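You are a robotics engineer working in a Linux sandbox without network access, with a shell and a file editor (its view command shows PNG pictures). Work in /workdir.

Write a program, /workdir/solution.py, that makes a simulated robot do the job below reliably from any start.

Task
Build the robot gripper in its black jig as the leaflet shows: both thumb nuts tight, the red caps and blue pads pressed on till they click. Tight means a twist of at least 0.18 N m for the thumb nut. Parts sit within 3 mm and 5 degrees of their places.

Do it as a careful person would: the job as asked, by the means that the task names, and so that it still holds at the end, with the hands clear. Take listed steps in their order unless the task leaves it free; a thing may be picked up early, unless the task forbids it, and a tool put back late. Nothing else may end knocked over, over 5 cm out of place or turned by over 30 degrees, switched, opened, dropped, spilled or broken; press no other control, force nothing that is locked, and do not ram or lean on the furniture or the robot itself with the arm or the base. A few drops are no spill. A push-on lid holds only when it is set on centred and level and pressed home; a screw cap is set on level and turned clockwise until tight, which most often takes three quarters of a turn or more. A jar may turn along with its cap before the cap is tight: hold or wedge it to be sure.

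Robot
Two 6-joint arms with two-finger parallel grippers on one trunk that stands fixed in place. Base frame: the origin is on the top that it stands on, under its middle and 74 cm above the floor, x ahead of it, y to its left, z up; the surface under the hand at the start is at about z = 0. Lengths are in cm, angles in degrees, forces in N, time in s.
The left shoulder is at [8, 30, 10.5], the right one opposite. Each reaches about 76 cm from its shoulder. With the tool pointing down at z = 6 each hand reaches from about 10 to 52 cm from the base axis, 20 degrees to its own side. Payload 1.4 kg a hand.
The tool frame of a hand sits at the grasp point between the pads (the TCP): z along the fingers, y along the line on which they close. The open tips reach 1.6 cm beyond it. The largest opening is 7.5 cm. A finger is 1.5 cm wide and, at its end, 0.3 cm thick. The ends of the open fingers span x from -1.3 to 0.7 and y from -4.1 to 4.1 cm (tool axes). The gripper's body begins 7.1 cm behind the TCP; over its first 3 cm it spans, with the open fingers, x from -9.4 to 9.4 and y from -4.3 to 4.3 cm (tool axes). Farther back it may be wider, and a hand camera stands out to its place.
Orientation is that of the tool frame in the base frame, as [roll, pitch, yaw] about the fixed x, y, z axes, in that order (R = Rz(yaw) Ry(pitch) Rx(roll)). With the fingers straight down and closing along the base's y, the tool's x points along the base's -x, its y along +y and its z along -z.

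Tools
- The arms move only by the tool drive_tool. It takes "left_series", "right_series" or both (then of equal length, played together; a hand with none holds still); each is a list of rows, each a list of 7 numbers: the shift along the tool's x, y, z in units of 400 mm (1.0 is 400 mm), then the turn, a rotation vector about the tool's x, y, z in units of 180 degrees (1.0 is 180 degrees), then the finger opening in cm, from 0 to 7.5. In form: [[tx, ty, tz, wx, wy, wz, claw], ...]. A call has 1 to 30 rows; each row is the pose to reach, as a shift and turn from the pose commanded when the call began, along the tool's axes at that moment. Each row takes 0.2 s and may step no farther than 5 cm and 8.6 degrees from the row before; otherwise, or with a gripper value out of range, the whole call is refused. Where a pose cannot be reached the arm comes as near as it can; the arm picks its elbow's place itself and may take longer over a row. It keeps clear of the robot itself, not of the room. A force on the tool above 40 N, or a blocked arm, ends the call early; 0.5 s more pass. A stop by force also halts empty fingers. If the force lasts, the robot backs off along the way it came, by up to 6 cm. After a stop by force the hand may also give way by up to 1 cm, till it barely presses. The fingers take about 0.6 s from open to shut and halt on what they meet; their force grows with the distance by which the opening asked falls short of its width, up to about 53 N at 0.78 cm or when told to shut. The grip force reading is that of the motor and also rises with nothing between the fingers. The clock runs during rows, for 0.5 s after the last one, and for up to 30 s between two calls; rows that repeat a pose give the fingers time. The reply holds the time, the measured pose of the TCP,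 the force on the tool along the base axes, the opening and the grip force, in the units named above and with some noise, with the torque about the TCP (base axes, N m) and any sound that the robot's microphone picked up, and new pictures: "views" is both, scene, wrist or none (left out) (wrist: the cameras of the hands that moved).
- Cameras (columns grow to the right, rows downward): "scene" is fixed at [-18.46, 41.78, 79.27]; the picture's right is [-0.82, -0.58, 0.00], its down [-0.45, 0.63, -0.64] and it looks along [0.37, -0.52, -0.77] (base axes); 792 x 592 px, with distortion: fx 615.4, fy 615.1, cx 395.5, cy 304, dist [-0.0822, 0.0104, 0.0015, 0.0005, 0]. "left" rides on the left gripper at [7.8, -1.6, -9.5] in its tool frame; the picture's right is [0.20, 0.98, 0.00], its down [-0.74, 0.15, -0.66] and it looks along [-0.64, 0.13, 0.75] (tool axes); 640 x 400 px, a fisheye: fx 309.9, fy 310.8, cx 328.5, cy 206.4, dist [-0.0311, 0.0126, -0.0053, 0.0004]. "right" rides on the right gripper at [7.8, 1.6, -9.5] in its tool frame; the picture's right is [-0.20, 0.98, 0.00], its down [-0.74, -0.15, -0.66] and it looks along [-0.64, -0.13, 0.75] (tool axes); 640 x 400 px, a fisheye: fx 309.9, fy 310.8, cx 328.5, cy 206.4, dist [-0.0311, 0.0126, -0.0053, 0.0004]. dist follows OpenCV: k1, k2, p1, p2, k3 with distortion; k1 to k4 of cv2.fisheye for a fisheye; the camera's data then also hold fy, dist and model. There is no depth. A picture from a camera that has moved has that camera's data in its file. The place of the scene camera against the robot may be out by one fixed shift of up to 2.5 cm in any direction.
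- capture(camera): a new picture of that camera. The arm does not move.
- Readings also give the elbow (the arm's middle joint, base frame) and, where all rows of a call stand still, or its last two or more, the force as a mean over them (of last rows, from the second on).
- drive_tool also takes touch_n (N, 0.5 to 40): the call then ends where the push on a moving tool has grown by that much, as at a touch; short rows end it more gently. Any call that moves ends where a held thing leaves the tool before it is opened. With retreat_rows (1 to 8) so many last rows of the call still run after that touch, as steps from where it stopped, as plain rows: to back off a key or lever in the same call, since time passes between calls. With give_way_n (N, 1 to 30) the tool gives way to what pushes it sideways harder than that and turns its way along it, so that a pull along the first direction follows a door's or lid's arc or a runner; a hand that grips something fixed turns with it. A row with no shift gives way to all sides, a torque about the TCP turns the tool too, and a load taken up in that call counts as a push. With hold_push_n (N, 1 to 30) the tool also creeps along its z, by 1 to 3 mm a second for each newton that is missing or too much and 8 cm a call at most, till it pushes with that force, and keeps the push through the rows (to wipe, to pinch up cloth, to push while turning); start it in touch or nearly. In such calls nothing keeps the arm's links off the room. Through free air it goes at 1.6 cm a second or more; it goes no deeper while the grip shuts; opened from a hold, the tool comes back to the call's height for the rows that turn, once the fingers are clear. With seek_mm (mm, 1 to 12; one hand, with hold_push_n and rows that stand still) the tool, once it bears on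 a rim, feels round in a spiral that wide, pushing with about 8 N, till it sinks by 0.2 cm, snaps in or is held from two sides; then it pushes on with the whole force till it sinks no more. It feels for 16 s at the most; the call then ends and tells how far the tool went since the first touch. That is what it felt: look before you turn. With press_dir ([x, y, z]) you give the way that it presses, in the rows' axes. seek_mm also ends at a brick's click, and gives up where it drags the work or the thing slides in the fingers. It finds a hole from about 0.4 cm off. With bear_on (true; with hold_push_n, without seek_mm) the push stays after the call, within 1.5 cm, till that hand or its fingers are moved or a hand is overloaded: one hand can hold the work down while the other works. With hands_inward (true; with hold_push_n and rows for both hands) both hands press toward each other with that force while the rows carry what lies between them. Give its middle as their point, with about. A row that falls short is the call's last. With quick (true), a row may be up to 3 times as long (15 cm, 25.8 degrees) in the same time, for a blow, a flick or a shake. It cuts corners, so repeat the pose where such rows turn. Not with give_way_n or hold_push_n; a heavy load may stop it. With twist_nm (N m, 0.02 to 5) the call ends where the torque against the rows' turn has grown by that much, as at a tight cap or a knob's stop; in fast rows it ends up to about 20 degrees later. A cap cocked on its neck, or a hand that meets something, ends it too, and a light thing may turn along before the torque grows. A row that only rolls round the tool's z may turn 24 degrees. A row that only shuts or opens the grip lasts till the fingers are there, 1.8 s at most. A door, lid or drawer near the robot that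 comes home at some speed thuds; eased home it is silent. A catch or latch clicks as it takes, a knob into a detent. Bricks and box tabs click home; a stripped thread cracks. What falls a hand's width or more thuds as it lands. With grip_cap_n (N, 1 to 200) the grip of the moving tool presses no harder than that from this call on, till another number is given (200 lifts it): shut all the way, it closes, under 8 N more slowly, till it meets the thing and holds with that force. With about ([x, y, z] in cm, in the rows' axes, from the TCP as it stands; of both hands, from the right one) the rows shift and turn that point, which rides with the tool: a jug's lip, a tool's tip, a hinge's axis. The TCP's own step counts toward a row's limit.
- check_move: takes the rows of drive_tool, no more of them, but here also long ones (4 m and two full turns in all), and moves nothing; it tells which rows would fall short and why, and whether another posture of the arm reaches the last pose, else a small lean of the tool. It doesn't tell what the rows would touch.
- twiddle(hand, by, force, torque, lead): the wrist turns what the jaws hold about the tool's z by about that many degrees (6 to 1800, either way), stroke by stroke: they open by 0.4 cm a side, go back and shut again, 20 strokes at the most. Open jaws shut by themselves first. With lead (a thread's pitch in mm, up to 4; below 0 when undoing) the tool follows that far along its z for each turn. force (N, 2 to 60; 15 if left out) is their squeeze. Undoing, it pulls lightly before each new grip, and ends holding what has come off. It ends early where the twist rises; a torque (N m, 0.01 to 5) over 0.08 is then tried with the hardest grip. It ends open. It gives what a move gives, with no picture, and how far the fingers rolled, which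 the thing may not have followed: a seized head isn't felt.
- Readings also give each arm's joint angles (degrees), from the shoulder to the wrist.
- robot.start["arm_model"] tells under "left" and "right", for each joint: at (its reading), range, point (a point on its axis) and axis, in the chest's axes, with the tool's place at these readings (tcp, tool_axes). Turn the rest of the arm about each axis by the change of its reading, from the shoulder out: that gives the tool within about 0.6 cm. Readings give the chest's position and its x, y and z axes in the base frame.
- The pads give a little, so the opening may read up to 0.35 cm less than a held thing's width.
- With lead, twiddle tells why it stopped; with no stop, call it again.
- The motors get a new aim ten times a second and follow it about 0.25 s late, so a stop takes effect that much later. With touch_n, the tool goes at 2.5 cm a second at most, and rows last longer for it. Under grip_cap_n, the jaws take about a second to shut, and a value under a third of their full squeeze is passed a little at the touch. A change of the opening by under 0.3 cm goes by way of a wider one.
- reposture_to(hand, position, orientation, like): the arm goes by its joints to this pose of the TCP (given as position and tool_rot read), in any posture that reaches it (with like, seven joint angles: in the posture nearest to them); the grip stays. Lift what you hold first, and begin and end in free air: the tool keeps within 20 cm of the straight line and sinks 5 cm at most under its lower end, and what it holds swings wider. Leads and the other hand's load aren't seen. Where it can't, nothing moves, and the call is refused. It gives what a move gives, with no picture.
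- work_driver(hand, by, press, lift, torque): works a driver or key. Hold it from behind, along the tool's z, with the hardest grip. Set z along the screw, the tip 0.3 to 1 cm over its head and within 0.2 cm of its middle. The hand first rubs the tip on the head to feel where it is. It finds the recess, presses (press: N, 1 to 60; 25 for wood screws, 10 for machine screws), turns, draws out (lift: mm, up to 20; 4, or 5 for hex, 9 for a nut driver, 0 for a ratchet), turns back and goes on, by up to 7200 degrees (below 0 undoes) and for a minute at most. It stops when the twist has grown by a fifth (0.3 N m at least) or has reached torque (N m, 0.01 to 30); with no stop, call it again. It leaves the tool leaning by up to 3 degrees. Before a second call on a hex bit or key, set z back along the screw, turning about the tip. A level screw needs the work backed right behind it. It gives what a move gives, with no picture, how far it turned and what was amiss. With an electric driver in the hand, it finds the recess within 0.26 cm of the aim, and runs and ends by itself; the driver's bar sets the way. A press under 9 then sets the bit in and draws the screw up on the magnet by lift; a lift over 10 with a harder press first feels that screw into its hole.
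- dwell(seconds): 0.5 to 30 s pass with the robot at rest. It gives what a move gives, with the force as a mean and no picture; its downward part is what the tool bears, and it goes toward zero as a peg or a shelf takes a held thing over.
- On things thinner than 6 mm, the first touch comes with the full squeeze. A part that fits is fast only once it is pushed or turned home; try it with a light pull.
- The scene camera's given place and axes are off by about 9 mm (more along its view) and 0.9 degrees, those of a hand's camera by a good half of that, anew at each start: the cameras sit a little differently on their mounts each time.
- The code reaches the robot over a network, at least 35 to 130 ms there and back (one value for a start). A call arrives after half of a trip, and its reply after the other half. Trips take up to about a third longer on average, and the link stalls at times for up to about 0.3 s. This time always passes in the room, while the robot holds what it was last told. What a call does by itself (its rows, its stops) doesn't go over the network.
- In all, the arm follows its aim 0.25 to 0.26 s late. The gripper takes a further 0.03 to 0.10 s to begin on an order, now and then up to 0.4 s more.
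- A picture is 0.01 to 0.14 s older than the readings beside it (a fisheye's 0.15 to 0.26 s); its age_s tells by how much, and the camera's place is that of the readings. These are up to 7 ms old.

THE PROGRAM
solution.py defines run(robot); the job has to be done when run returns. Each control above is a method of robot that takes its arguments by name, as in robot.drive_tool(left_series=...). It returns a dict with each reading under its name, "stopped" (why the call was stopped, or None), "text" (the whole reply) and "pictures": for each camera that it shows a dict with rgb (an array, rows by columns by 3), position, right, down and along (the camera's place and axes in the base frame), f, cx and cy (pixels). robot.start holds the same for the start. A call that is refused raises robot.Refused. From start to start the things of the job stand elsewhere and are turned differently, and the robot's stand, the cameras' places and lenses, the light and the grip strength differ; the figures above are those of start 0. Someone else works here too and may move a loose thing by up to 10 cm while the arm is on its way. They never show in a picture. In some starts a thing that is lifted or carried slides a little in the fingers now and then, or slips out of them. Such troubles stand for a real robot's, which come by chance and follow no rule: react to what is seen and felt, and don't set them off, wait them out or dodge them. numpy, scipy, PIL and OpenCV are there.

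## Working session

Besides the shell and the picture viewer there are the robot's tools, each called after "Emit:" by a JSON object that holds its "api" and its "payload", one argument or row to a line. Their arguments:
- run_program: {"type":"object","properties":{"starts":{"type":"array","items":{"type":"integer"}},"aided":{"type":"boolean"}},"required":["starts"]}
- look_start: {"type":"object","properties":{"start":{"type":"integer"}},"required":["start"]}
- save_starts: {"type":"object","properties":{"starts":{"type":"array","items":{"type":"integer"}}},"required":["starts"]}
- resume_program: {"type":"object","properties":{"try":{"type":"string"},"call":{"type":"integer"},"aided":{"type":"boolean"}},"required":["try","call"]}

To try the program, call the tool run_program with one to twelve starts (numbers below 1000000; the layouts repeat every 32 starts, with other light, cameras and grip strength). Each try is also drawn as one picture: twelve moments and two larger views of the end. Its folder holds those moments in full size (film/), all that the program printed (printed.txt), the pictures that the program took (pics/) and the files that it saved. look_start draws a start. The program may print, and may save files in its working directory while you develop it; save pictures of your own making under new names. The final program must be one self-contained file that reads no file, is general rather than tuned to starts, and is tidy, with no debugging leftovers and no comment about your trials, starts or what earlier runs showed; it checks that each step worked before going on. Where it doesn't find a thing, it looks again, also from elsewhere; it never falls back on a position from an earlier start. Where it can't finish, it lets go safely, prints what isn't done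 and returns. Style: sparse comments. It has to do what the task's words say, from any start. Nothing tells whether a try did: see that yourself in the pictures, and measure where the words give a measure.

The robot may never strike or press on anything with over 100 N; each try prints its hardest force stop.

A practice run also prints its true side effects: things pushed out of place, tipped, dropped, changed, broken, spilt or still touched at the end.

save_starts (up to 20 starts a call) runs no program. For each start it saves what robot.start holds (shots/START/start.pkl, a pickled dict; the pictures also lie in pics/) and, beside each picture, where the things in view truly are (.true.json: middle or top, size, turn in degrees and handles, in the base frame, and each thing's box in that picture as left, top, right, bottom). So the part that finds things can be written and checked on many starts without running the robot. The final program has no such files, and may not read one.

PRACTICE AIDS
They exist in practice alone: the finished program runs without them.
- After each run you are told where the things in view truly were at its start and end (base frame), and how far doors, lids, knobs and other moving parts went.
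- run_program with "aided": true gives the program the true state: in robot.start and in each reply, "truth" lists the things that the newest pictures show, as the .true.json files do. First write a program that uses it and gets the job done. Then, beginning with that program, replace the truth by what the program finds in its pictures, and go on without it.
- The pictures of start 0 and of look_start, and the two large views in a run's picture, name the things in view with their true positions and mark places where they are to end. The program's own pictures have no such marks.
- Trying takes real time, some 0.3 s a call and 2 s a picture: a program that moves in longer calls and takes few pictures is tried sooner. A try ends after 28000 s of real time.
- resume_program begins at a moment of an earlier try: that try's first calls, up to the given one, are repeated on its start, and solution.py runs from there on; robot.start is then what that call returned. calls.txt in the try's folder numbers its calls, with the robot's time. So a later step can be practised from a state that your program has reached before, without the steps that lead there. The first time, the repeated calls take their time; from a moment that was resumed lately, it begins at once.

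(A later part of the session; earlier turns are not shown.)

```bash
cd /workdir && cat src_bak12/g_find.py src_bak12/h_scout.py
```

```text
# ---------------------------------------------------------------- looking

def lock_on(picture, shape, poses, reach, blockers=(), every=2):
    """The best of these poses once each has been slid over the picture, and its score."""
    best = 0.0, poses[0]
    for pose in poses:
        trace = Trace(picture, shape, pose, blockers, every)
        if len(trace.p) > 4:
            step, score = trace.slide(reach)
            if score > best[0]:
                best = score, panned(picture, pose, trace.uv.mean(0), step)
    return best


def spot_jig(picture, slop):
    """The jig's pose in the robot's base frame, from a camera whose axes are off by up to `slop` degrees."""
    cell, shape = 0.6, SHAPES["jig"]
    xy = np.stack(np.meshgrid(np.arange(-35, 85, cell), np.arange(-70, 70, cell)), -1)
    points = apply(inv(picture.given), np.dstack([xy, np.full(xy.shape[:2], JIG[2, 3])]))
    uv = picture.lens.project(points)
    shown = picture.lens.shows(uv) & (points[..., 2] > 1)
    light = sample(cv2.GaussianBlur(picture.colour[..., 0], (0, 0), 1), uv)
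    dark = (np.clip((0.5 - light / np.percentile(light[shown], 70)) / 0.15, -1, 1) * shown).astype(np.float32)
    patch, scores = np.stack(np.meshgrid(*[np.arange(-28, 29) * cell] * 2), -1), []
    for yaw in range(0, 180, 6):
        outside = (abs(patch @ turn(2, yaw)[:2, :2]) - (9.5, 10.7)).max(-1)
        plate, ring = outside < 0, (outside > 0.3) & (outside < 2.5)
        scores.append(cv2.filter2D(dark, -1, plate / plate.sum() - ring / ring.sum(), borderType=cv2.BORDER_CONSTANT))
    scores = np.array(scores)
    peaks = np.argwhere((scores == ndimage.maximum_filter(scores, (5, 9, 9), mode="wrap")) & (scores > 0.5))
    best = 0.0, None
    for k, row, column in sorted(peaks, key=lambda i: -scores[tuple(i)])[:6]:
        for flip in (0, 180):
            pose = inv(picture.given) @ flat(*xy[row, column], 6 * k + flip) @ JIG
            yaws, lifts = np.arange(-3 - slop, 4 + slop, 3), np.arange(-slop, slop + 1, 3) / 2
            tries = [pose @ flat(0, 0, a, z) for a, z in product(yaws, lifts)]
            pose = lock_on(picture, shape, tries, 12 + 4 * slop, every=3)[1]
            fit = Fit(picture, shape, pose, sure(2, 2, 1.5, 1 + slop, 1 + slop, 5), reaches=(5 + slop, 5, 3, 2))
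            score = fit.support * fit.seen / fit.whole
            if score > best[0]:
                best = score, picture.given @ fit.pose
    return best


# A part's colour against the table's, as log(red / green) and log(blue / green).
TINTS = {"table": (0, 0), "grey": (-0.04, 0.15), "cap": (1.0, -0.04), "link": (0.6, -0.9), "nut": (0.17, -0.65),
         "pad": (-0.95, 0.55), "cover": (-0.48, 0.53)}
# Each kind's tint, its area from above and the turn after which it looks the same.
LOOKS = {"palm": ("grey", 62, 360), "left finger": ("grey", 18, 360), "right finger": ("grey", 18, 360),
         "rack": ("grey", 52, 180), "cover": ("cover", 56, 360), "link": ("link", 11.5, 180),
         "pad": ("pad", 4.5, 180), "nut": ("nut", 5, 0), "cap": ("cap", 1.8, 0), "pin": ("grey", 1.8, 0),
         "lying pin": ("grey", 2.6, 180)}
LOOKS = {kind: (*LOOKS[PART[kind]][:2], LOOKS[PART[kind]][2] if "upturned" in kind else 360)
         for kind in TUMBLES} | LOOKS
CELL = 0.25


def on_table(pose):
    return flat(*pose[:2, 3], yaw_of(pose))


def all_yaws(kind):
    return np.arange(0, LOOKS[kind][2] or 1, 8.0 if SHAPES[kind].radius > 3 else 15.0)


def likeliest(things):
    return max(filter(None, things), key=lambda t: t.quality, default=None)


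def clash(a, b):
    """Whether two sightings claim the same place; a large part may lie over a small one."""
    apart, stacked = norm(a.centre - b.centre), (a.perched or b.perched) and a.shape.small != b.shape.small
    return apart < 1 or apart < 9 and not stacked and gap_to([a], b.shape, b.pose) < -0.2


def find_leaflet(picture, camera, blockers=()):
    """The leaflet's best-fitting place behind the jig."""
    shape, back, best = SHAPES["leaflet"], inv(camera), Thing("leaflet", np.eye(4))
    steps = np.stack(np.meshgrid(np.arange(-5, 5, 0.35), np.arange(-4, 4, 0.35), [0.0]), -1).reshape(-1, 1, 3)
    for x in (-6, 4):
        for yaw in np.arange(-6, 7, 1.5):
            pose = flat(x, 19, yaw)
            trace = Trace(picture, shape, back @ pose, blockers, 3)
            if trace.weight.sum() < 0.3 * trace.whole:
                break
            scores = trace.scores(picture.lens.project(apply(back, apply(pose, trace.p) + steps)))
            if scores.max() > best.quality:
                best = Thing("leaflet", shift(*steps[scores.argmax(), 0]) @ pose, scores.max())
    return best


class View:
    """A hand camera's picture, with the arm's state when it was taken."""

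    def __init__(self, arm):
        self.arm, self.cal, self.bench = arm, arm.cal, arm.bench
        pictures = arm.reply.get("pictures") or arm.robot.capture(camera=arm.name)["pictures"]
        self.picture = Picture(pictures[arm.name])
        self.state, self.jaws = (arm.index, arm.q, arm.lash), jaw_shape(round(arm.width, 1))

    @property
    def camera(self):
        return self.cal.tool(*self.state) @ self.arm.mount

    def blockers(self, things=(), margin=0.12):
        back, held = inv(self.camera), self.arm.held
        found = [(self.jaws, inv(self.arm.mount), 0.15)] + [(t.shape, back @ t.pose, margin) for t in things]
        return found + ([(held.shape, inv(self.arm.mount) @ held.pose, 0.2)] if held else [])

    def prior(self, seen, *sigmas):
        return np.linalg.inv(self.cal.doubt(*self.state, seen) + np.diag(np.square(sigmas)))

    def learn_jaws(self):
        pose = inv(self.arm.mount)
        tries = [pose @ flat(0, 0, a) @ shift(-0.64 * d, 0, 0.75 * d) for a in (-2, 0, 2) for d in np.arange(-2, 3) / 2]
        start = lock_on(self.picture, self.jaws, tries, 45)[1]
        fit = Fit(self.picture, self.jaws, start, sure(0.6, 0.6, 0.6, 2, 2, 2), reaches=(12, 6, 3, 2), mean=pose)
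        if fit.support > 0.6:
            self.cal.learn("jaws", *self.state, fit)
        return fit.support > 0.6

    def learn_jig(self, on_it=()):
        shape, pose = SHAPES["jig"], inv(self.camera) @ JIG
        blockers, start = self.blockers([*self.bench.built, *on_it], 0.3), pose
        spread = np.sqrt(np.diag(self.cal.doubt(*self.state, pose)))
        if spread[:2].max() > 0.2:
            yaws, lifts = (np.arange(-int(n), int(n) + 1) for n in (spread[5], 2 * spread[2]))
            tries = [pose @ flat(0, 0, 2.5 * a, z) for a, z in product(yaws, lifts)]
            start = lock_on(self.picture, shape, tries, 60, blockers, 3)[1]
        reaches = (12, 8, 5, 3) if spread[:2].max() > 0.2 else (6, 3)
        fit = Fit(self.picture, shape, start, self.prior(pose, *[0.1] * 6) / 4, blockers, reaches, pose)
        if fit.support < 0.68 or fit.seen < 90:
            return None
        self.cal.learn("jig", *self.state, fit)
        return fit

    def chroma(self, points):
        pixels = self.picture.lens.project(apply(inv(self.camera), points))
        logs = np.log(sample(cv2.GaussianBlur(self.picture.rgb, (0, 0), 1.0), pixels) + np.float32(8))
        return logs[:, ::2] - logs[:, 1:2], logs[:, 1]

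    def tints(self, chroma):
        return cdist((chroma - self.arm.bare) * (1, 0.7), np.array(list(TINTS.values())) * (1, 0.7)).argmin(1)

    def table_map(self):
        """The table from above: each cell's place, and its tint's number or -1 where it is not seen."""
        (x0, y0), (x1, y1) = self.bench.FREE
        cells = np.stack(np.meshgrid(np.arange(x0, x1, CELL), np.arange(y0, y1, CELL), [0.7]), -1)[:, :, 0]
        coarse = cells[2::4, 2::4]
        shown = self.arm.sees(self.state[1], coarse.reshape(-1, 3)).reshape(coarse.shape[:2])
        shown = np.kron(shown, np.ones((4, 4))) > 0
        tints = np.full(shown.shape, -1)
        if shown.sum() > 1000:
            chroma, light = self.chroma(cells[shown])
            bare = (light > np.percentile(light, 80) - 0.7) & (chroma[:, 1] < np.percentile(chroma[:, 1], 70))
            self.arm.bare = np.median(chroma[bare], 0)
            tints[shown] = self.tints(chroma)
        return cells, tints

    def fit_loose(self, kind, pose, perched=False):
        """A part refined from about this pose, flat on the table or perched on other things; or None."""
        shape, seen, spin = SHAPES[kind], inv(self.camera) @ pose, 12 if LOOKS[kind][2] else 0.1
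        lean, free = 1.5 if shape.small else 10, perched and PART[kind] != "pin"
        prior = self.prior(seen, 1, 1, *((0.8, lean, lean) if free else (0.03, 0.2, 0.2)), spin)
        blockers = self.blockers(self.bench.screens(pose[:3, 3]), -0.3 if free else 0.12)
        fit = Fit(self.picture, shape, seen, prior, blockers, (8, 5, 3, 2)[not free:])
        if fit.support < (0.45 if PART[kind] == "pin" else 0.55) or fit.seen < 0.35 * fit.whole:
            return None
        outline = Trace(self.picture, shape, fit.pose)
        share = min(1.0, fit.seen / outline.weight.sum(), 1.6 * fit.seen / fit.whole)
        pose, quality = self.camera @ fit.pose, fit.support * share ** 0.5 - norm(fit.pose[:3, 3]) / 200
        if shape.small and PART[kind] in self.bench.upset:    # its holes tell which way up it lies
            holes = np.average(shape.crease[outline.index] == 2, weights=outline.weight)
            quality += (0.4 * holes - 0.03 * ("lying" in kind)) * (PART[kind] != "pin")
        pose = self.rested(shape, pose) if free else pose
        raised = apply(pose, shape.centre)[2] > shape.centre[2] + 0.35 or tilt_of(pose) > 2.5
        thing = Thing(kind, pose if perched and raised else on_table(pose), quality)
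        thing.fit, thing.raised, thing.perched = fit, raised, perched and raised
        return thing

    def refit(self, thing):
        return self.fit_loose(thing.kind, thing.pose, thing.perched)

    def rested(self, shape, pose):
        """The pose, moved along the line of sight to where the part bears on something without sinking in."""
        centre, under = apply(pose, shape.centre), [self.bench.jig]
        sight = (self.camera[:3, 3] - centre) / (self.camera[2, 3] - centre[2])
        if shape.small:
            under += [t for t in self.bench.near(centre, 2) if not t.shape.small]
        for lift in np.arange(-0.8, 0.85, 0.1) if shape.small else np.arange(0, 0.35, 0.1):
            moved = shift(*sight * lift) @ pose
            if min(apply(moved, shape.points)[:, 2].min(), gap_to(under, shape, moved)) > -0.03:
                break
        return moved

    def matches(self, kind, spot, yaws, reach):
        """Level poses within reach of a spot at which a part's outline lies on edges, each after its score."""
        shape, back, lens, found = SHAPES[kind], inv(self.camera), self.picture.lens, []
        reach = int(np.clip(reach * lens.f[0] / norm(apply(back, spot)), 5, 55))
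        blockers = self.blockers(self.bench.screens(spot))
        for yaw in yaws:
            pose = flat(*spot[:2], yaw, spot[2]) @ shift(*-shape.points[:, :2].mean(0))
            trace = Trace(self.picture, shape, back @ pose, blockers, 2 if shape.radius > 3 else 1)
            if trace.weight.sum() > 0.25 * trace.whole:
                step, score = trace.slide(reach)
                centre = apply(pose, shape.centre)
                ray = self.camera[:3, :3] @ lens.rays(lens.project(apply(back, centre)) + step)
                moved = self.camera[:3, 3] + ray * (centre[2] - self.camera[2, 3]) / ray[2]
                found.append((score, shift(*moved - centre) @ pose))
        return found

    def search(self, kind, spot, axis=None):
        """The best fit of this kind of part near a spot on the table, at any turn or along an axis."""
        yaws = all_yaws(kind)
        if axis is not None:
            yaws = [axis + a + b for a in range(0, LOOKS[kind][2], 180) for b in range(-16, 17, 4)]
        tries = self.matches(kind, np.r_[spot[:2], 0], yaws, 0.5 + SHAPES[kind].radius / 3)
        return self.best_of(kind, tries, False)

    def best_of(self, kind, matches, perched):
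        poses = [pose for _, pose in sorted(matches, key=lambda match: -match[0])[:4]]
        if SHAPES[kind].small and LOOKS[kind][2] == 360:
            poses += [pose @ turn(2, 180) for pose in poses]
        fits = [self.fit_loose(kind, pose, perched) for pose in poses]
        return likeliest(t for t in fits if t and (not perched or self.may_lie(t)))

    def comb(self, kind, xy, reach):
        """The best fit of a kind near a place, at whatever height the things there may hold it."""
        things = [self.bench.jig, *self.bench.built, *self.bench.loose]
        top = max((t.points[:, 2].max() for t in things if t.distance([(*xy, 1)])[0] < 1.2 * reach), default=0)
        heights = (0, JIG[2, 3])[:1 + (top > 0)] if PART[kind] == "pin" else np.arange(0.4, top, 0.8)
        matches = [m for z in heights for m in self.matches(kind, np.r_[xy, z], all_yaws(kind), reach)]
        return self.best_of(kind, matches, True)

    def find_fallen(self, part, cells):
        """Combs these cells for a part that lies on the jig or on other parts, or is too slim to show as a patch."""
        step = 3 if SHAPES[part].small else 6
        shown = np.maximum(*(self.arm.sees(self.state[1], c) for c in (cells, cells * (1, 1, 0) + (0, 0, 5.5))))
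        places = np.unique(np.round(cells[shown > 0.5, :2] / step) * step, axis=0)
        fits = [self.comb(kind, xy, 0.55 * step) for xy in places for kind in self.bench.kinds_of(part)]
        self.all_fits = fits  #DBG
        best = likeliest(t for t in fits if t and (t.perched or part == "pin"))
        if best and best.quality > 0.46:
            self.note(best)

    def identify(self, thing):
        """A part that may lie any way up, found anew; near ties go to what was believed."""
        spot, kinds = thing.centre, sorted({thing.kind, *self.bench.kinds_of(PART[thing.kind])})
        steps = (0, 0, 0), (1, 0, 0), (0, 1, 0), (-1, 0, 0), (0, -1, 0)
        fits = [self.search(kind, spot + step) for kind in kinds for step in steps]
        fits += [self.fit_loose(t.kind, t.pose @ turn(2, 180)) for t in fits if t and LOOKS[t.kind][2] == 360]
        fits += [t for t in (self.comb(kind, spot[:2], 2) for kind in kinds) if t and t.perched]

        def credit(t):
            turned = abs(wrap(yaw_of(t.pose) - yaw_of(thing.pose), LOOKS[t.kind][2] or 1))
            return t.quality + 0.08 * (t.kind == thing.kind and turned < 45) - 0.03 * t.perched

        return max((t for t in [*fits, self.refit(thing)] if t and self.may_lie(t)), key=credit, default=None)

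    def may_lie(self, thing):
        """Whether a part could truly lie like this, rather than being a pattern of the jig or of other parts."""
        bench, part, light = self.bench, PART[thing.kind], self.picture.colour[..., 0]
        middles = apply(thing.pose, [corners.mean(0) for corners in thing.shape.corners])
        inner = (thing.points + thing.centre) / 2 if thing.shape.small else middles
        pixels = self.picture.lens.project(apply(inv(self.camera), inner))
        tints = np.array(list(TINTS))[self.tints(self.chroma(inner)[0])]
        likely = np.median(sample(light, pixels)) > 0.3 * np.percentile(light, 70)
        if part == "pin":
            others = [t for t in bench.near(thing.centre, 2) if t.racked or PART[t.kind] != part or t in bench.built]
            apart = min(t.distance(thing.centre + [(0, 0, 0.4)])[0] for t in (bench.leaflet, *others))
            above, below = bench.jig.distance([(*thing.centre[:2], JIG[2, 3] + z) for z in (0.35, -0.4)])
            borne = below < 0 and above > 0.3 if thing.perched else below > 0.7
            likely = likely and apart > 0.7 and borne and np.isin(tints, ["grey", "table"]).mean() > 0.5
        elif thing.shape.small:
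            likely = (tints == part).mean() > 0.5
        return (likely and thing.points[:, 2].min() > -0.2 and tilt_of(thing.pose) < 40
                and gap_to(bench.built, thing.shape, thing.pose) > -0.35
                and all(norm(t.centre - thing.centre) > 1.5 for t in bench.built if t.kind == part))

    def blobs(self, cells, tints):
        """Patches that are not table: the kinds each may be, its middle, and its axis if it has one."""
        for number, tint in list(enumerate(TINTS))[1:]:
            mask = cv2.morphologyEx(np.uint8(tints == number), cv2.MORPH_CLOSE, np.ones((3, 3)))
            mask = cv2.morphologyEx(mask, cv2.MORPH_OPEN, np.ones((3, 3)))
            labels, count = ndimage.label(cv2.dilate(mask, np.ones((3, 3))))
            for label in range(1, count + 1):
                points = cells[(labels == label) & (mask > 0)]
                kinds = [kind for kind, (own, area, _) in LOOKS.items() if own == tint and self.bench.expects(kind)
                         and 0.35 < len(points) * CELL ** 2 / area < 2 + 3 / area ** 0.5]
                if kinds:
                    sizes, axes = np.linalg.eigh(np.cov(points[:, :2].T))
                    axis = deg(np.arctan2(axes[1, 1], axes[0, 1])) if sizes[1] > 3.5 * sizes[0] else None
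                    yield kinds, points.mean(0), axis

    def find_parts(self):
        """Brings the list of loose parts up to date with this picture."""
        cells, tints = self.table_map()
        loose = self.bench.loose
        for thing in list(loose):
            under = tints[norm(cells[..., :2] - thing.points.mean(0)[:2], axis=-1) < 1.6]
            if PART[thing.kind] != "pin" and (under == 0).all():    # pins mirror the table
                loose.remove(thing)
        for kinds, spot, axis in self.blobs(cells, tints):
            best = likeliest(t for t in loose if t.kind in kinds and norm(t.centre - spot) < 1 + t.shape.radius / 3)
            known = best and best.quality > 0.75 - norm(spot - self.camera[:3, 3]) / 200
            yaws = {"link": axis and axis + 90, "rack": axis, "cover": axis}
            best = known and self.refit(best) or likeliest(self.search(kind, spot, yaws.get(kind)) for kind in kinds)
            if best and best.quality > 0.4:
                self.note(best)

    def note(self, thing, surely=False):
        """Enters a part in the list, unless a better sighting claims its place and is not belied here."""
        rivals = [t for t in self.bench.loose if not t.racked and clash(t, thing)]
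        if thing.fit.support > 0.7 and thing.fit.seen > 80 and thing.quality > 0.55 and not thing.raised:
            self.cal.learn(thing.kind, *self.state, thing.fit)
        for rival in () if surely else rivals:
            if rival.quality > thing.quality and (thing.quality < 0.55 or self.refit(rival)):
                return
        self.bench.loose[:] = [t for t in self.bench.loose if t not in rivals] + [thing]
        if thing.kind == "rack" and (surely or thing.quality > 0.5):
            self.bench.fill_rack(thing)


# ---------------------------------------------------------------- getting to know the bench

FOLDED, UPRIGHT = (-20, 100, 80), (4, 82, 80)


class Scout:
    """Finds the jig, calibrates the arms on it and keeps track of the loose parts."""

    def __init__(self, robot):
        self.robot, self.cal, self.bench = robot, Calibration(), Bench()
        self.arms = [Arm(robot, i, self.cal, self.bench) for i in (0, 1)]
        self.arms[0].other, self.arms[1].other = self.arms[::-1]
        self.rng = np.random.default_rng(1)

    def find_jig(self):
        """Looks with the scene camera, then with the hands drawn in, sweeping them round."""
        pictures = [Picture(self.robot.start["pictures"]["scene"])]
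        for swing in (0, 25, 50, -25, None):
            for picture in pictures:
                score, pose = spot_jig(picture, 6 * picture.lens.fisheye)
                if score > 0.42:
                    self.cal.expect_jig(pose)
                    return self.note_leaflet(find_leaflet(picture, JIG @ inv(pose) @ picture.given))
            if swing is None:
                raise Trouble("the jig is nowhere to be seen")
            pictures = []
            for arm in self.arms:
                side = np.sign(arm.chain.base[1])
                arm.play([np.array([arm.rest[0] - side * swing, *FOLDED, 0, -40 * side])], look=True)
                pictures.append(View(arm).picture)
            pictures.insert(0, Picture(self.robot.capture(camera="scene")["pictures"]["scene"]))

    def viewpoints(self, arm, targets, distances, count, floor=ALOFT, pitches=(-35, 25)):
        """Clear tool poses whose camera looks at one of the targets."""
        found, around = [], arm.surroundings()
        sight = arm.mount[:3, :3] @ (0, -0.24, 0.97)
        for _ in range(40 * count):
            tool = tool_pose((0, 0, 0), *(self.rng.uniform(*span) for span in ((-180, 180), pitches, (-14, 14))))
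            target = targets[self.rng.integers(len(targets))]
            tool[:3, 3] = target - tool[:3, :3] @ (arm.mount[:3, 3] + sight * self.rng.uniform(*distances))
            q = arm.solve(tool, 6) if tool[2, 3] > floor else None
            if q is not None and (arm.room(q, OPEN, None, around) >= np.array([4, floor])).all():
                found.append((tool, q))
                if len(found) == count:
                    break
        return found

    def choose_rest(self, arm):
        """A folded posture, as far from the parts and the other arm as the room allows."""
        around, best = arm.surroundings(), -np.inf
        for azimuth, fold in product(np.arange(arm.chain.low[0] + 8, arm.chain.high[0] - 7, 12), (FOLDED, UPRIGHT)):
            q = np.array([azimuth, *fold, 0, 0]) - self.cal.own(arm.index)[:6]
            hand, elbow = self.cal.tool(arm.index, q, 0 * q)[:2, 3], arm.balls(q, OPEN)[6, :2]
            away = min(norm(hand - arm.other.foot[:2]), 65) + min(norm(elbow - arm.other.foot[:2]), 63)
            score = min(norm(hand), 45) + away - 0.08 * abs(azimuth)
            if arm.room(q, OPEN, None, around)[0] > 4 and score > best:
                best, arm.rest = score, q

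    def park(self, arm):
        if not arm.resting:
            arm.travel(self.cal.tool(arm.index, arm.rest, arm.lash))

    def calibrate(self, arm):
        """Looks at the jig from varied postures; returns those in which it looked for parts too."""
        arm.drive([arm.reading] * 2, OPEN, look=True)
        knows_jaws, learnt, visited, searched = View(arm).learn_jaws(), 0, [arm.q], []
        targets = np.c_[self.rng.uniform(-4, 4, (30, 2)), np.zeros(30)]
        for _ in range(14):
            floor = (10.5, 9, 8, ALOFT + 0.5)[min(learnt, 3)]
            options = (self.viewpoints(arm, targets, (19, 32), 16, floor)
                       or self.viewpoints(arm, targets, (25, 48), 16, floor, (-10, 40)))
            if not options or learnt == 9:
                break
            novelty = [norm((np.array(visited) - q) * (1, 1, 1, 1, 2, 0.5), axis=1).min() - 0.1 * abs(q - arm.q).max()
                       for _, q in options]
            view = self.look(arm, options[int(np.argmax(novelty))][0])
            if view:
                visited.append(arm.q)
                knows_jaws = view.learn_jaws() if not knows_jaws or learnt in (2, 6) else True
                learnt += view.learn_jig() is not None
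                if learnt > 2:
                    self.take_in(view)
                    searched.append(arm.q)
        return searched

    def look(self, arm, tool):
        try:
            arm.travel(tool, OPEN, look=True)
        except Trouble:
            return None
        return View(arm)

    def take_in(self, view):
        if self.bench.leaflet.quality < 0.5:
            self.note_leaflet(find_leaflet(view.picture, view.camera, view.blockers()))
        view.find_parts()

    def note_leaflet(self, leaflet):
        if leaflet.quality > max(0.38, self.bench.leaflet.quality):
            self.bench.leaflet = leaflet

    def table_cells(self):
        (x0, y0), (x1, y1) = self.bench.FREE
        cells = np.stack(np.meshgrid(np.arange(x0 + 2, x1, 3), np.arange(y0 + 2, y1, 3), [0.7]), -1).reshape(-1, 3)
        robot = np.array([self.cal.stand[:3, 3], *(arm.foot for arm in self.arms)])
        return cells[(self.bench.distance(cells) > 0.8) & (cdist(cells[:, :2], robot[:, :2]).min(1) > 6)
                     & (self.bench.jig.shape.distance(cells - (0, 0, 1)) > 0.5)]

    def survey(self, arm, cells, weights, wanted):
        """Looks at cells, the weightiest first, until the wanted parts are known; yields each view."""
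        for _ in range(9):
            urge = weights.copy()
            for thing in self.bench.loose:
                urge[norm((cells - thing.centre)[:, :2], axis=1) < 3] *= 1 + 30 * (thing.quality <= 0.52)
            within = urge * (norm(cells - arm.foot, axis=1) < 78)
            if not self.missing(wanted) or within.sum() < 0.1:
                return
            targets = cells[self.rng.choice(len(cells), 40, p=within / within.sum())]
            options = self.viewpoints(arm, targets, (20, 38), 30, ALOFT + 1.5 * bool(self.bench.built), (-35, 35))
            sights = [arm.sees(q, cells) for _, q in options]
            gains = [urge @ s / (1 + abs(q - arm.q).max() / 400) for s, (_, q) in zip(sights, options)]
            if not options or max(gains) < 0.04 * urge.sum():
                return
            k = int(np.argmax(gains))
            view = self.look(arm, options[k][0])
            weights *= 1 - sights[k] * (1 if view else 0.5)
            if view:
                self.take_in(view)
                yield view

    def missing(self, wanted):
        known = [PART[t.kind] for t in self.bench.loose if t.quality > 0.52]
        return any(wanted.count(kind) > known.count(kind) for kind in wanted)

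    def get_ready(self, wanted):
        """Finds the jig, calibrates both arms and maps the wanted parts."""
        self.find_jig()
        far, near = sorted(self.arms, key=lambda arm: -norm(arm.foot[:2]))
        self.choose_rest(far)
        self.choose_rest(near)
        cells = self.table_cells()
        weights = np.ones(len(cells))
        for arm in (far, near):
            self.park(arm.other)
            for q in self.calibrate(arm):
                weights *= 1 - 0.8 * arm.sees(q, cells)
            list(self.survey(arm, cells, weights, wanted))
```

```bash
cd /workdir && cat src_bak12/i_grasp.py; cat src_bak12/k_build.py src_bak12/z_run.py
```

```text
# ---------------------------------------------------------------- choosing grasps

def grips(xs, ys, yaw, width, tips):
    """Spots at which a part is held, the hand's yaw there (None for any), its width, the fingertips' height."""
    return [((x, y), yaw, width, tips) for x in xs for y in ys]


GRIPS = {"palm": grips((2.3, -2.3, 3.1, -3.1), [0], 0, 4.97, 0.7),
         "left finger": grips([0], (2.5, 3.2), 90, 1.6, 0.3),
         "right finger": grips([0], (2.5, 3.2), 90, 1.6, 0.3),
         "pin": grips([0], [0], None, 0.8, 2.0),
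         "link": grips([0], (0, 1.3, -1.3), 90, 1.56, 0.15),
         "cover": grips((0, 2.5, -2.5), [0], 0, 4.97, 0.15),
         "nut": grips([0], [0], None, 2.52, 0.7),
         "pad": grips([0], [0], 90, 1.5, 0.7),
         "cap": grips([0], [0], None, 1.47, 0.3),
         "upturned nut": grips([0], [0], None, 2.52, 0.1),
         "lying nut": grips([0.28], [0], 0, 2.52, 0.6),
         "leaning nut": grips([0.2], [0], 0, 2.52, 0.7),
         "upturned pad": grips([0], [0], 0, 3.0, 0.35),
         "lying pad": grips([0], [0], 0, 3.0, 0.15),
         "upturned cap": grips([0], [0], None, 1.47, 0.15),
         "lying cap": grips([0], [0], 0, 1.47, 0.1),
         "lying left finger": grips([0.9], [-1.2], 0, 0.8, 3.3),
         "lying right finger": grips([0.9], [1.2], 0, 0.8, 3.3),
         "lying palm": grips([1.3], (2.92, -2.92), 0, 0.6, 3.2),
         "lying pin": grips([1.0], [0], 0, 0.8, 0.05)}
# Grips that are only good for getting a part out of a tight spot.
BY_POST, BY_BLADE = grips([0], [0], None, 0.8, 1.8), grips([0], [6], 90, 0.5, 0.8)
SPARE_GRIPS = {"palm": grips((4.4, -4.4), [0], 0, 4.97, 0.5),
               "left finger": BY_POST + grips([-3.105], [-1.2], None, 0.8, 1.8) + BY_BLADE,
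               "right finger": BY_POST + grips([3.105], [-1.2], None, 0.8, 1.8) + BY_BLADE,
               "link": grips([0], (2.6, -2.6), 90, 1.56, 0.15),
               "cover": grips((4.4, -4.4), [0], 0, 4.97, 0.15),
               "nut": grips([0], [0], None, 2.52, 1.05),
               "pad": grips([0], [0], 0, 3.0, 0.7) + grips([0], (0, 0.9, -0.9), 90, 1.5, 1.1),
               "upturned pad": grips([0], [0], 90, 1.5, 0.7),
               "lying pad": grips([0], [0], 90, 1.8, 0.4),
               "lying cap": grips([0], [0], 90, 1.2, 0.3),
               "lying nut": grips([0], [0], 90, 1.48, 0.9),
               "lying pin": grips((0, -1.0), [0], 0, 0.8, 0.05)}
HOVER = 3.5


class Grasp:
    """The tool's pose in a part's frame as it takes the part, and once the shut jaws have squared the part up.

    The part is left as the kind `result`, with the pose `tilt` in that one's frame.
    """

    def __init__(self, kind, spot, yaw, width, tips, pitch, roll=0, skew=0, play=1.3, tipping=False):
        tips = 0.1 if roll and tips < 1 else tips
        self.kind, self.width, self.tips, self.pitch, self.roll, self.skew = kind, width, tips, pitch, roll, skew
        self.wide = (width + play) / np.cos(rad(skew)) + 2 * abs(np.tan(rad(skew))) + abs(np.tan(rad(roll)))
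        self.free, self.play = width + 0.9, play
        self.narrow = max(width + 0.4, (self.wide + width) / 2 - 0.3)    # a rolled hand dips as it narrows to this
        self.dip = shift(z=(self.narrow - self.wide) / 2 * abs(np.sin(rad(roll))))
        pinch = tips + 0.35 * np.cos(rad(pitch)) + 0.6 * abs(np.sin(rad(pitch)))
        self.square = tool_pose((*spot, pinch), yaw, pitch) @ shift(z=0.35 - TIP)
        pinch += self.wide / 2 * abs(np.sin(rad(roll)))
        self.tool = tool_pose((*spot, pinch), yaw + skew, pitch, roll) @ shift(z=0.35 - TIP)
        self.result, self.tilt = tipped(kind) if tipping else (kind, np.eye(4))
        self.leave = self.tilt @ self.square
        self.cost = (abs(pitch) / 10 + (abs(pitch) > 20) + abs(roll) / 5 + abs(skew) / 8 + (play < 1)
                     + 0.3 * abs(norm(spot) - norm(GRIPS[kind][0][0])))

    @lru_cache(None)
    def fits(self):
        span = self.width / np.cos(rad(self.skew)) + 1.2 * abs(np.tan(rad(self.skew)))
        upper = self.tips + span * abs(np.sin(rad(self.roll)))
        if self.roll and upper > min(SHAPES[self.kind].points[:, 2].max() - 0.3, self.tips + 0.9):
            return False
        part = Thing(self.kind, np.eye(4))
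        return self.wide <= OPEN and gap_to([part], jaw_shape(round(self.wide, 1)), self.tool) > 0.1


@lru_cache(None)
def grasps(kind, rough=False):
    """Grasps that take a part on to its seat or nearer upright; the rough ones only move it over the table."""
    if kind in TUMBLES and not rough:
        leans = (0, 45 - TUMBLES[kind][3]), (0, 38 - TUMBLES[kind][3]), (180, 45)
        return [Grasp(kind, spot, yaw, width, tips, pitch, tipping=True)
                for yaw, pitch in leans for spot, _, width, tips in GRIPS[kind]]
    found = []
    for spot, yaw, width, tips in GRIPS[kind] + SPARE_GRIPS.get(kind, []) * rough:
        yaws = [yaw, yaw + 180] if yaw is not None else range(0, 360, 20) if "finger" in kind else [0]
        pitches = (0, -8, 8, -15, 15, 22, 30) + (-22, 37, 45, 52) * rough
        rolls = (0, -10, 10, -20, 20, -28, 28) if rough and width < 4 and kind != "pin" else [0]
        skews = (0, -18, 18, -33, 33) if rough and yaw is not None else [0]
        found += [Grasp(kind, spot, a, width, tips, *lean) for a in yaws for lean in product(pitches, rolls, skews)]
        found += [Grasp(kind, spot, a, width, tips, pitch, play=0.6) for a in yaws for pitch in pitches if rough]
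    return sorted(found, key=lambda g: g.cost)


def twins(kind, pose):
    """The poses in which a part looks the same as at this one."""
    step = 15 if GRIPS[kind][0][1] is None else LOOKS[kind][2]
    return [pose @ turn(2, a) for a in range(0, 360, step)]


def backed(tool, height, upright):
    """The tool raised by this height, straight up or back along its fingers."""
    return shift(z=height) @ tool if upright else tool @ shift(z=height / tool[2, 2])


def strain(arm, tool, opening, but=(), rise=HOVER, upright=True, least=1.2, leeway=0.08):
    """How awkward it is for the arm to come down to this pose; None if it cannot."""
    q = arm.solve(tool, 2.5)
    above = None if q is None else arm.solve(backed(tool, rise, upright), 2.5)
    if above is None:
        return None
    misses = np.array([norm(step[3:]) for T in arm.bench.failed if norm((step := to_vec(inv(T) @ tool))[:3]) < 2.5])
    around, balls = arm.surroundings(arm.other.rest), arm.balls(q, opening)[12:25]
    room = min(arm.room(joints, opening, None, around)[0] for joints in (q, above))
    room = min(room, 0.8 + (balls[:, 2] - balls[:, 3]).min())
    others = arm.bench.near(tool[:3, 3], 14, but) + [arm.bench.jig]
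    for thing in others if room >= least else ():
        room = min(room, 1 + (thing.distance(balls[:, :3]) - balls[:, 3]).min())
    gap = room >= least and gap_to(others, jaw_shape(round(opening, 1)), tool)
    if not gap >= leeway or (misses < 28).sum() > 1:
        return None
    return (8 / min(arm.chain.slack(q), arm.chain.slack(above)) + 3 / min(room, 4) + 0.2 / min(gap, 0.8)
            + abs(q[4]) / 30 + (1 + 3 * np.exp(-misses / 40)).sum())


def easiest(options):
    return min((o for o in options if o[0] is not None), key=lambda o: o[0], default=None)


def in_view(arm, tool, spot):
    """Whether the leaflet leaves the camera of the hovering hand a view of this spot."""
    leaflet = arm.bench.leaflet
    eye, spot = apply(inv(leaflet.pose), [(backed(tool, HOVER, False) @ arm.mount)[:3, 3], (*spot[:2], 1.5)])
    return not leaflet.shape.hides(eye, spot[None], 0.7)[0]


def to_take(arm, grasp, pose, but=(), least=1.2):
    """The least strain with which this grasp takes the part at this pose, and the part's twin for it."""
    upright, leeway = grasp.kind == "pin", min(0.28, least / 3) * grasp.play / 1.3
    best = easiest((strain(arm, twin @ grasp.tool, grasp.wide, but, HOVER, upright, least, leeway), twin)
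                   for twin in twins(grasp.kind, pose) if in_view(arm, twin @ grasp.tool, pose[:3, 3]))
    if best and grasp.roll:
        others = arm.bench.near(pose[:3, 3], 14, but) + [arm.bench.jig]
        if gap_to(others, jaw_shape(round(grasp.narrow, 1)), grasp.dip @ best[1] @ grasp.tool) < 0.02:
            return None
    return best if best and grasp.fits() else None


def to_leave(arm, grasp, pose, but=(), least=1.2):
    return easiest((strain(arm, twin @ grasp.leave, grasp.free, but, HOVER, True, least), twin)
                   for twin in twins(grasp.result, pose))


def twin_of(way):
    if way is None:
        raise Trouble("there is no room for the hand")
    return way[1]


# ---------------------------------------------------------------- the job

# How far above its seat a part first meets what it goes onto.
ENTRY = {"palm": 0.6, "left finger": 0.85, "right finger": 0.85, "pin": 1.0, "link": 2.3, "cover": 1.65,
         "nut": 0.4, "pad": 1.3, "cap": 0.9}
COUNTS = {"palm": 1, "left finger": 1, "right finger": 1, "pin": 4, "link": 4, "cover": 1, "nut": 2, "pad": 2, "cap": 4}
# Pushes tried in turn: force, wiggle, and how high a part may then stand and yet be home.
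PUSHES = (4, 0, 0.11), (3, 0.5, 0.13), (12, 0, 0.18), (4, 0.8, 0.22)
START_PUSHES = (4, 0, 0.45), (3, 0.5, 0.45), (9, 0, 0.45), (4, 0.8, 0.45)
SNAP_PUSHES = (12, 0, -9), (6, 0.5, -9), (16, 0, -9), (6, 0.8, -9), (22, 0, 0.1)
ASTRAY = 0.27    # a hand that is pushed this far aside has missed the seat
THREAD = 0.48    # how far a nut goes down as it is turned
LEAD = 0.1
TIGHT = 0.40     # the twist aimed at; the readings are a tenth or so out


class NutHand:
    """Turns a nut about its stud in strokes, over the span of yaws that the arm has there."""

    WIDE = 3.3

    def __init__(self, arm, nut):
        self.arm, self.nut, self.sunk = arm, nut, 0.0
        out = nut.pose[:2, 3] - arm.foot[:2]
        yaws = deg(np.arctan2(out[1], out[0])) + np.arange(-125, 126, 5)
        runs, count = ndimage.label([bool(strain(arm, self.at(a), self.WIDE, arm.bench.built, 1.5)) for a in yaws])
        span = yaws[runs == 1 + np.argmax(np.bincount(runs)[1:])] if count else [0]
        self.first, self.last = min(span[-1], span[0] + 205), span[0]

    def at(self, yaw, above=0.0):
        x, y, z = self.nut.pose[:3, 3]
        return flat(x, y, yaw, max(z - self.sunk, JIG[2, 3] + 3.25) + above) @ grasps("nut")[0].square

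    def sweep(self, end, above=0.0, **how):
        start = self.last - 40 + (yaw_of(self.arm.tool @ DOWN) - self.last + 40) % 360
        yaws = np.linspace(start, end, int(abs(end - start) / 4) + 2)[1:]
        way = [self.arm.solve(self.at(a, above), 0.3) for a in yaws]
        if any(q is None for q in way):
            raise Trouble("the nut is out of reach")
        return self.arm.play(way, **how)

    def nip_up(self):
        """Turns on in small steps; returns the twist that was last held."""
        arm, twists = self.arm, [0.0, 0.0]
        way = [arm.solve(self.at(a), -9) for a in np.arange(self.first, max(self.last, self.first - 120), -5)]
        for step in np.diff(way, axis=0):
            arm.play([arm.q + step])
            twists.append(arm.reply[arm.name + "_torque"][2])
            if min(twists[-2:]) >= TIGHT:
                break
        print(" nip", np.array(twists[2:]), arm.heard, end="")  #DBG
        return min(twists[-2:])

    def screw_down(self):
        arm, snug, twist, turned = self.arm, False, 0.0, 0.0
        self.sweep(self.first, 1.4)
        while twist < TIGHT and turned < 9 * 360:
            arm.settle(self.at(self.first), 0.1, 3)
            arm.grip(0, grip_cap_n=200 if snug else 28)
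            if abs(arm.width - 2.45) > 0.3:
                raise Trouble("the jaws missed the nut")
            turned += self.first - self.last
            self.sunk = LEAD * turned / 400
            if snug:
                twist = self.nip_up()
                snug = twist > TIGHT / 2
            else:
                snug = bool(self.sweep(self.last, twist_nm=0.15)) or arm.reply[arm.name + "_torque"][2] > 0.16
            print(" %d" % turned, end="")  #DBG
            arm.grip(self.WIDE)
            if twist < TIGHT:
                self.sweep(self.first)
        return twist


class Builder(Handler):
    def part(self, kind, n=0):
        return [t for t in self.bench.built if t.kind == kind][n]

    def post(self, n):
        return self.part(("right finger", "left finger")[n % 2]).pose @ shift(*both(POSTS)[n])

    def seat(self, kind, n):
        """Where the nth part of a kind is set, given how the earlier ones lie."""
        if kind == "palm":
            return JIG @ shift(0, PALM_Y)
        if "finger" in kind:
            return JIG @ shift(*both([KNUCKLE])[kind == "left finger"])
        palm = self.part("palm").pose
        if kind == "pin":
            return palm @ shift(*both(HOLES)[n], 0.35)
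        if kind == "link":
            a, b = self.part("pin", n).pose[:2, 3], self.post(n)[:2, 3]
            return flat(*(a + b) / 2, deg(np.arctan2(*(b - a)[::-1])) - 90, palm[2, 3] + 1.4)
        if kind == "cover":
            return palm @ shift(z=2.42)
        if kind == "nut":
            return palm @ shift(*both([STUD])[n], 3.25 + THREAD)
        return self.post(n) @ (shift(0, BLADE_Y, 0.6) if kind == "pad" else shift(z=2.4))

    def sight_jig(self, view, on_it=()):
        fit = view.learn_jig(on_it)
        view.arm.trim = JIG @ inv(view.camera @ fit.pose) if fit else np.eye(4)
        print(" jig %.2f" % fit.support if fit else " NOJIG", end="")  #DBG

    def push_home(self, arm, tool):
        """Presses the held part onto its seat, wiggling it if it catches; returns whether it went home."""
        kind, arm.heard, aside = arm.held.kind, "", (0, 0)
        for pushes in (START_PUSHES, SNAP_PUSHES) if kind in ("pad", "cap") else (PUSHES,):
            for force, wiggle, leeway in pushes:
                rows = 30 if wiggle else int(6 + 3 * np.clip(arm.tool[2, 3] - tool[2, 3], 0, 3))
                stop = arm.press(force, rows, wiggle, aside) not in (None, SHORT)
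                print(" %d/%.1f" % (force, wiggle), arm.tool[:3, 3] - tool[:3, 3], arm.heard, end="")  #DBG
                *aside, sunk = tool[:3, 3] - arm.tool[:3, 3]
                clicked = pushes is not PUSHES and "snap" in arm.heard
                upside_down = kind == "nut" and sunk > 0.75 * THREAD
                astray = upside_down or norm(aside) > ASTRAY * (1 + (pushes is SNAP_PUSHES))
                home = clicked or not astray and -sunk < leeway * min(1 + ENTRY[kind] / 3, 1.5)
                if home or stop or astray:
                    break
            if clicked or not home:
                break
        arm.rise(GIVE * (force - 1) * (not stop))
        return home

    def insert(self, arm, grasp, seat):
        """Brings the held part into its seat; returns the tool's pose there."""
        held, entry = arm.held, ENTRY[arm.held.kind]
        hover = entry + 1.1 + held.shape.radius / 5
        aimed = twin_of(to_leave(arm, grasp, seat, (), 0.05))
        arm.travel(shift(z=hover) @ aimed @ inv(held.pose), look=True)
        for attempt in range(4):
            view = View(arm)
            swung = self.feel_held(view, 0.16 if held.kind == "pin" and not attempt else 0.06)
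            self.sight_jig(view)
            tool = aimed @ inv(held.pose)
            if not strain(arm, tool, grasp.free, (), hover, True, 0.02):
                raise Trouble("the %s lies askew in the hand" % held.kind)
            if abs(swung) < 5 or attempt > 1:
                arm.creep(shift(z=entry) @ tool)
                if self.push_home(arm, tool):
                    return tool
                arm.rise(hover - (arm.tool[2, 3] - tool[2, 3]))
            arm.move(shift(z=hover) @ tool, look=True)
        self.bench.failed.append(tool)
        self.bench.upset.add(held.kind)
        raise Trouble("the %s does not go into its place" % held.kind)

    def inspect(self, view, thing):
        """Notes just how a part lies in or over its seat; returns whether it is home."""
        self.sight_jig(view, [thing])
        camera, blockers = view.arm.trim @ view.camera, view.blockers(self.bench.built, 0.05)
        seen, long = inv(camera) @ thing.pose, thing.shape.radius > 3
        home = Fit(view.picture, thing.shape, seen, sure(0.12, 0.12, 0.03, 0.4, 0.4, 1.6), blockers, (6, 3, 2))
        prior = sure(0.3, 0.3, 0.4, 5, 5, 4) if long else sure(0.08, 0.08, 0.4, 2, 2, 2)
        off = max((Fit(view.picture, thing.shape, seen @ shift(z=z * ENTRY[thing.kind]), prior, blockers, (8, 5, 3, 2))
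                   for z in (0.2, 0.5, 1)), key=lambda fit: fit.support)
        good = home.support > max(0.45, off.support - 0.1)
        print(" check %.2f %.2f %.0f" % (home.support, off.support, home.seen), to_vec(inv(seen) @ home.pose)[[0, 1, 5]], "" if good else to_vec(inv(seen) @ off.pose), end="")  #DBG
        pose = camera @ (home if good else off).pose
        thing.pose = flat(*pose[:2, 3], yaw_of(pose), thing.pose[2, 3]) if good else pose
        thing.quality = max(home.support, off.support)
        return good

    def take_back(self, arm, held, tool):
        """Grips a part again that has not gone home, and lifts it off."""
        arm.settle(shift(z=2) @ tool, 0.12)
        arm.settle(tool, 0.1, 4)
        arm.grip(0)
        if abs(arm.width - held.width) > 0.35:
            self.let_go(arm, held.width + 0.9)
            raise Trouble("the jaws missed the %s" % held.kind)
        arm.held = held
        arm.rise(ENTRY[held.kind] + 1.5)

    def deliver(self, arm, grasp, seat):
        """Inserts the held part. One that slips out over its seat may have dropped onto it, and counts for now."""
        held = arm.held
        try:
            return self.insert(arm, grasp, seat)
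        except Trouble:
            if arm.held or norm((arm.tool @ held.pose - seat)[:2, 3]) > 4:
                raise
            return twin_of(to_leave(arm, grasp, seat, (), 0.05)) @ inv(held.pose)

    def install(self, kind, n):
        seat = self.seat(kind, n)
        self.gather(kind, COUNTS[kind] - n, self.seatings(kind, seat))
        seatings = self.seatings(kind, seat)
        arm, grasp, thing = self.way_to(kind, seatings)
        try:
            self.pick(arm, grasp, thing)
            for attempt in range(3):
                held, thing = arm.held, Thing(kind, seat)
                tool, arm.held = self.deliver(arm, grasp, seat), None
                arm.grip(grasp.free)
                arm.move(shift(z=HOVER) @ tool, look=True)
                home = self.inspect(View(arm), thing) or "snap" in arm.heard
                if self.bench.dropped and not home and thing.quality < 0.6:
                    raise Trouble("the %s fell beside its place" % kind)
                if (home or attempt == 2) and not self.bench.dropped:
                    thing.pose = thing.pose if abs(thing.pose[2, 3] - seat[2, 3]) < 1e-6 else seat
                    return self.bench.built.append(thing)
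                pinch = apply(inv(seat) @ tool, PINCH[:3, 3])
                self.take_back(arm, held, shift(*apply(thing.pose, pinch) - apply(seat, pinch)) @ tool)
                self.bench.dropped = False
            raise Trouble("the %s keeps slipping" % kind)
        except Trouble:
            self.set_aside(arm, grasp, seatings)
            raise

    def tighten(self, n):
        nut = self.part("nut", n)
        hands = [NutHand(arm, nut) for arm in self.arms]
        hand = max(hands, key=lambda h: min(h.first - h.last, 150) - 40 * h.arm.resting)
        arm = hand.arm
        print("\ntighten", arm.name, hand.first - hand.last, end="")  #DBG
        if hand.first - hand.last < 30:
            raise Trouble("the nut cannot be turned")
        self.park(arm.other)
        arm.travel(hand.at(hand.first - 30, 1.4), hand.WIDE, look=True)
        self.sight_jig(View(arm))
        try:
            twist = hand.screw_down()
        finally:
            arm.grip(hand.WIDE, grip_cap_n=200)
            arm.rise(2.5, look=True)
        view = View(arm)
        self.sight_jig(view)
        seated = shift(z=self.part("palm").pose[2, 3] + 3.25 - nut.pose[2, 3]) @ nut.pose
        seen = inv(arm.trim @ view.camera) @ seated
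        prior = sure(0.05, 0.05, 0.4, 0.5, 0.5, 0.1)
        fits = [Fit(view.picture, nut.shape, seen @ shift(z=z), prior, view.blockers(), (5, 3)) for z in (0, THREAD)]
        height = (inv(seen) @ max(fits, key=lambda f: f.support).pose)[2, 3]
        print(" twist %.2f height %.2f %.2f %.2f" % (twist, height, fits[0].support, fits[1].support), end="")  #DBG
        nut.pose = shift(z=np.clip(height, 0, THREAD)) @ seated
        if twist < TIGHT or height > 0.6 * THREAD:
            raise Trouble("the nut is not down and tight")

    def persist(self, step, *what):
        self.bench.failed.clear()
        patience = 14
        while True:
            try:
                return step(*what)
            except Trouble as trouble:
                print(" TROUBLE", trouble, end="")  #DBG
                patience -= 4 if isinstance(trouble, Lost) else 1
                if patience <= 0:
                    raise

    def build(self, steps):
        """Works through the list of steps, taking each off it once it is done."""
        while steps:
            kind, n = steps[0]
            if kind == "tight nut":
                self.persist(self.tighten, n)
            else:
                self.persist(self.install, kind, n)
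            steps.pop(0)
            checkpoint(self, kind)  #DBG

    def stand_back(self):
        for arm in self.arms:
            with suppress(Trouble):
                self.park(arm)


def leaflet_steps():
    steps = []
    for kind, count in COUNTS.items():
        for n in range(count):
            steps += [(kind, n)] + [("tight nut", n)] * (kind == "nut")
    return steps


def run(robot):
    cv2.setNumThreads(1)
    builder, steps = Builder(robot), leaflet_steps()
    try:
        builder.get_ready(["rack"] + [kind for kind, _ in steps if kind in LOOKS])
        builder.build(steps)
    except Trouble as trouble:
        print("Stopped: %s. Not done: %s." % (trouble, ", ".join("%s %d" % (kind, n + 1) for kind, n in steps)))
    builder.stand_back()
```

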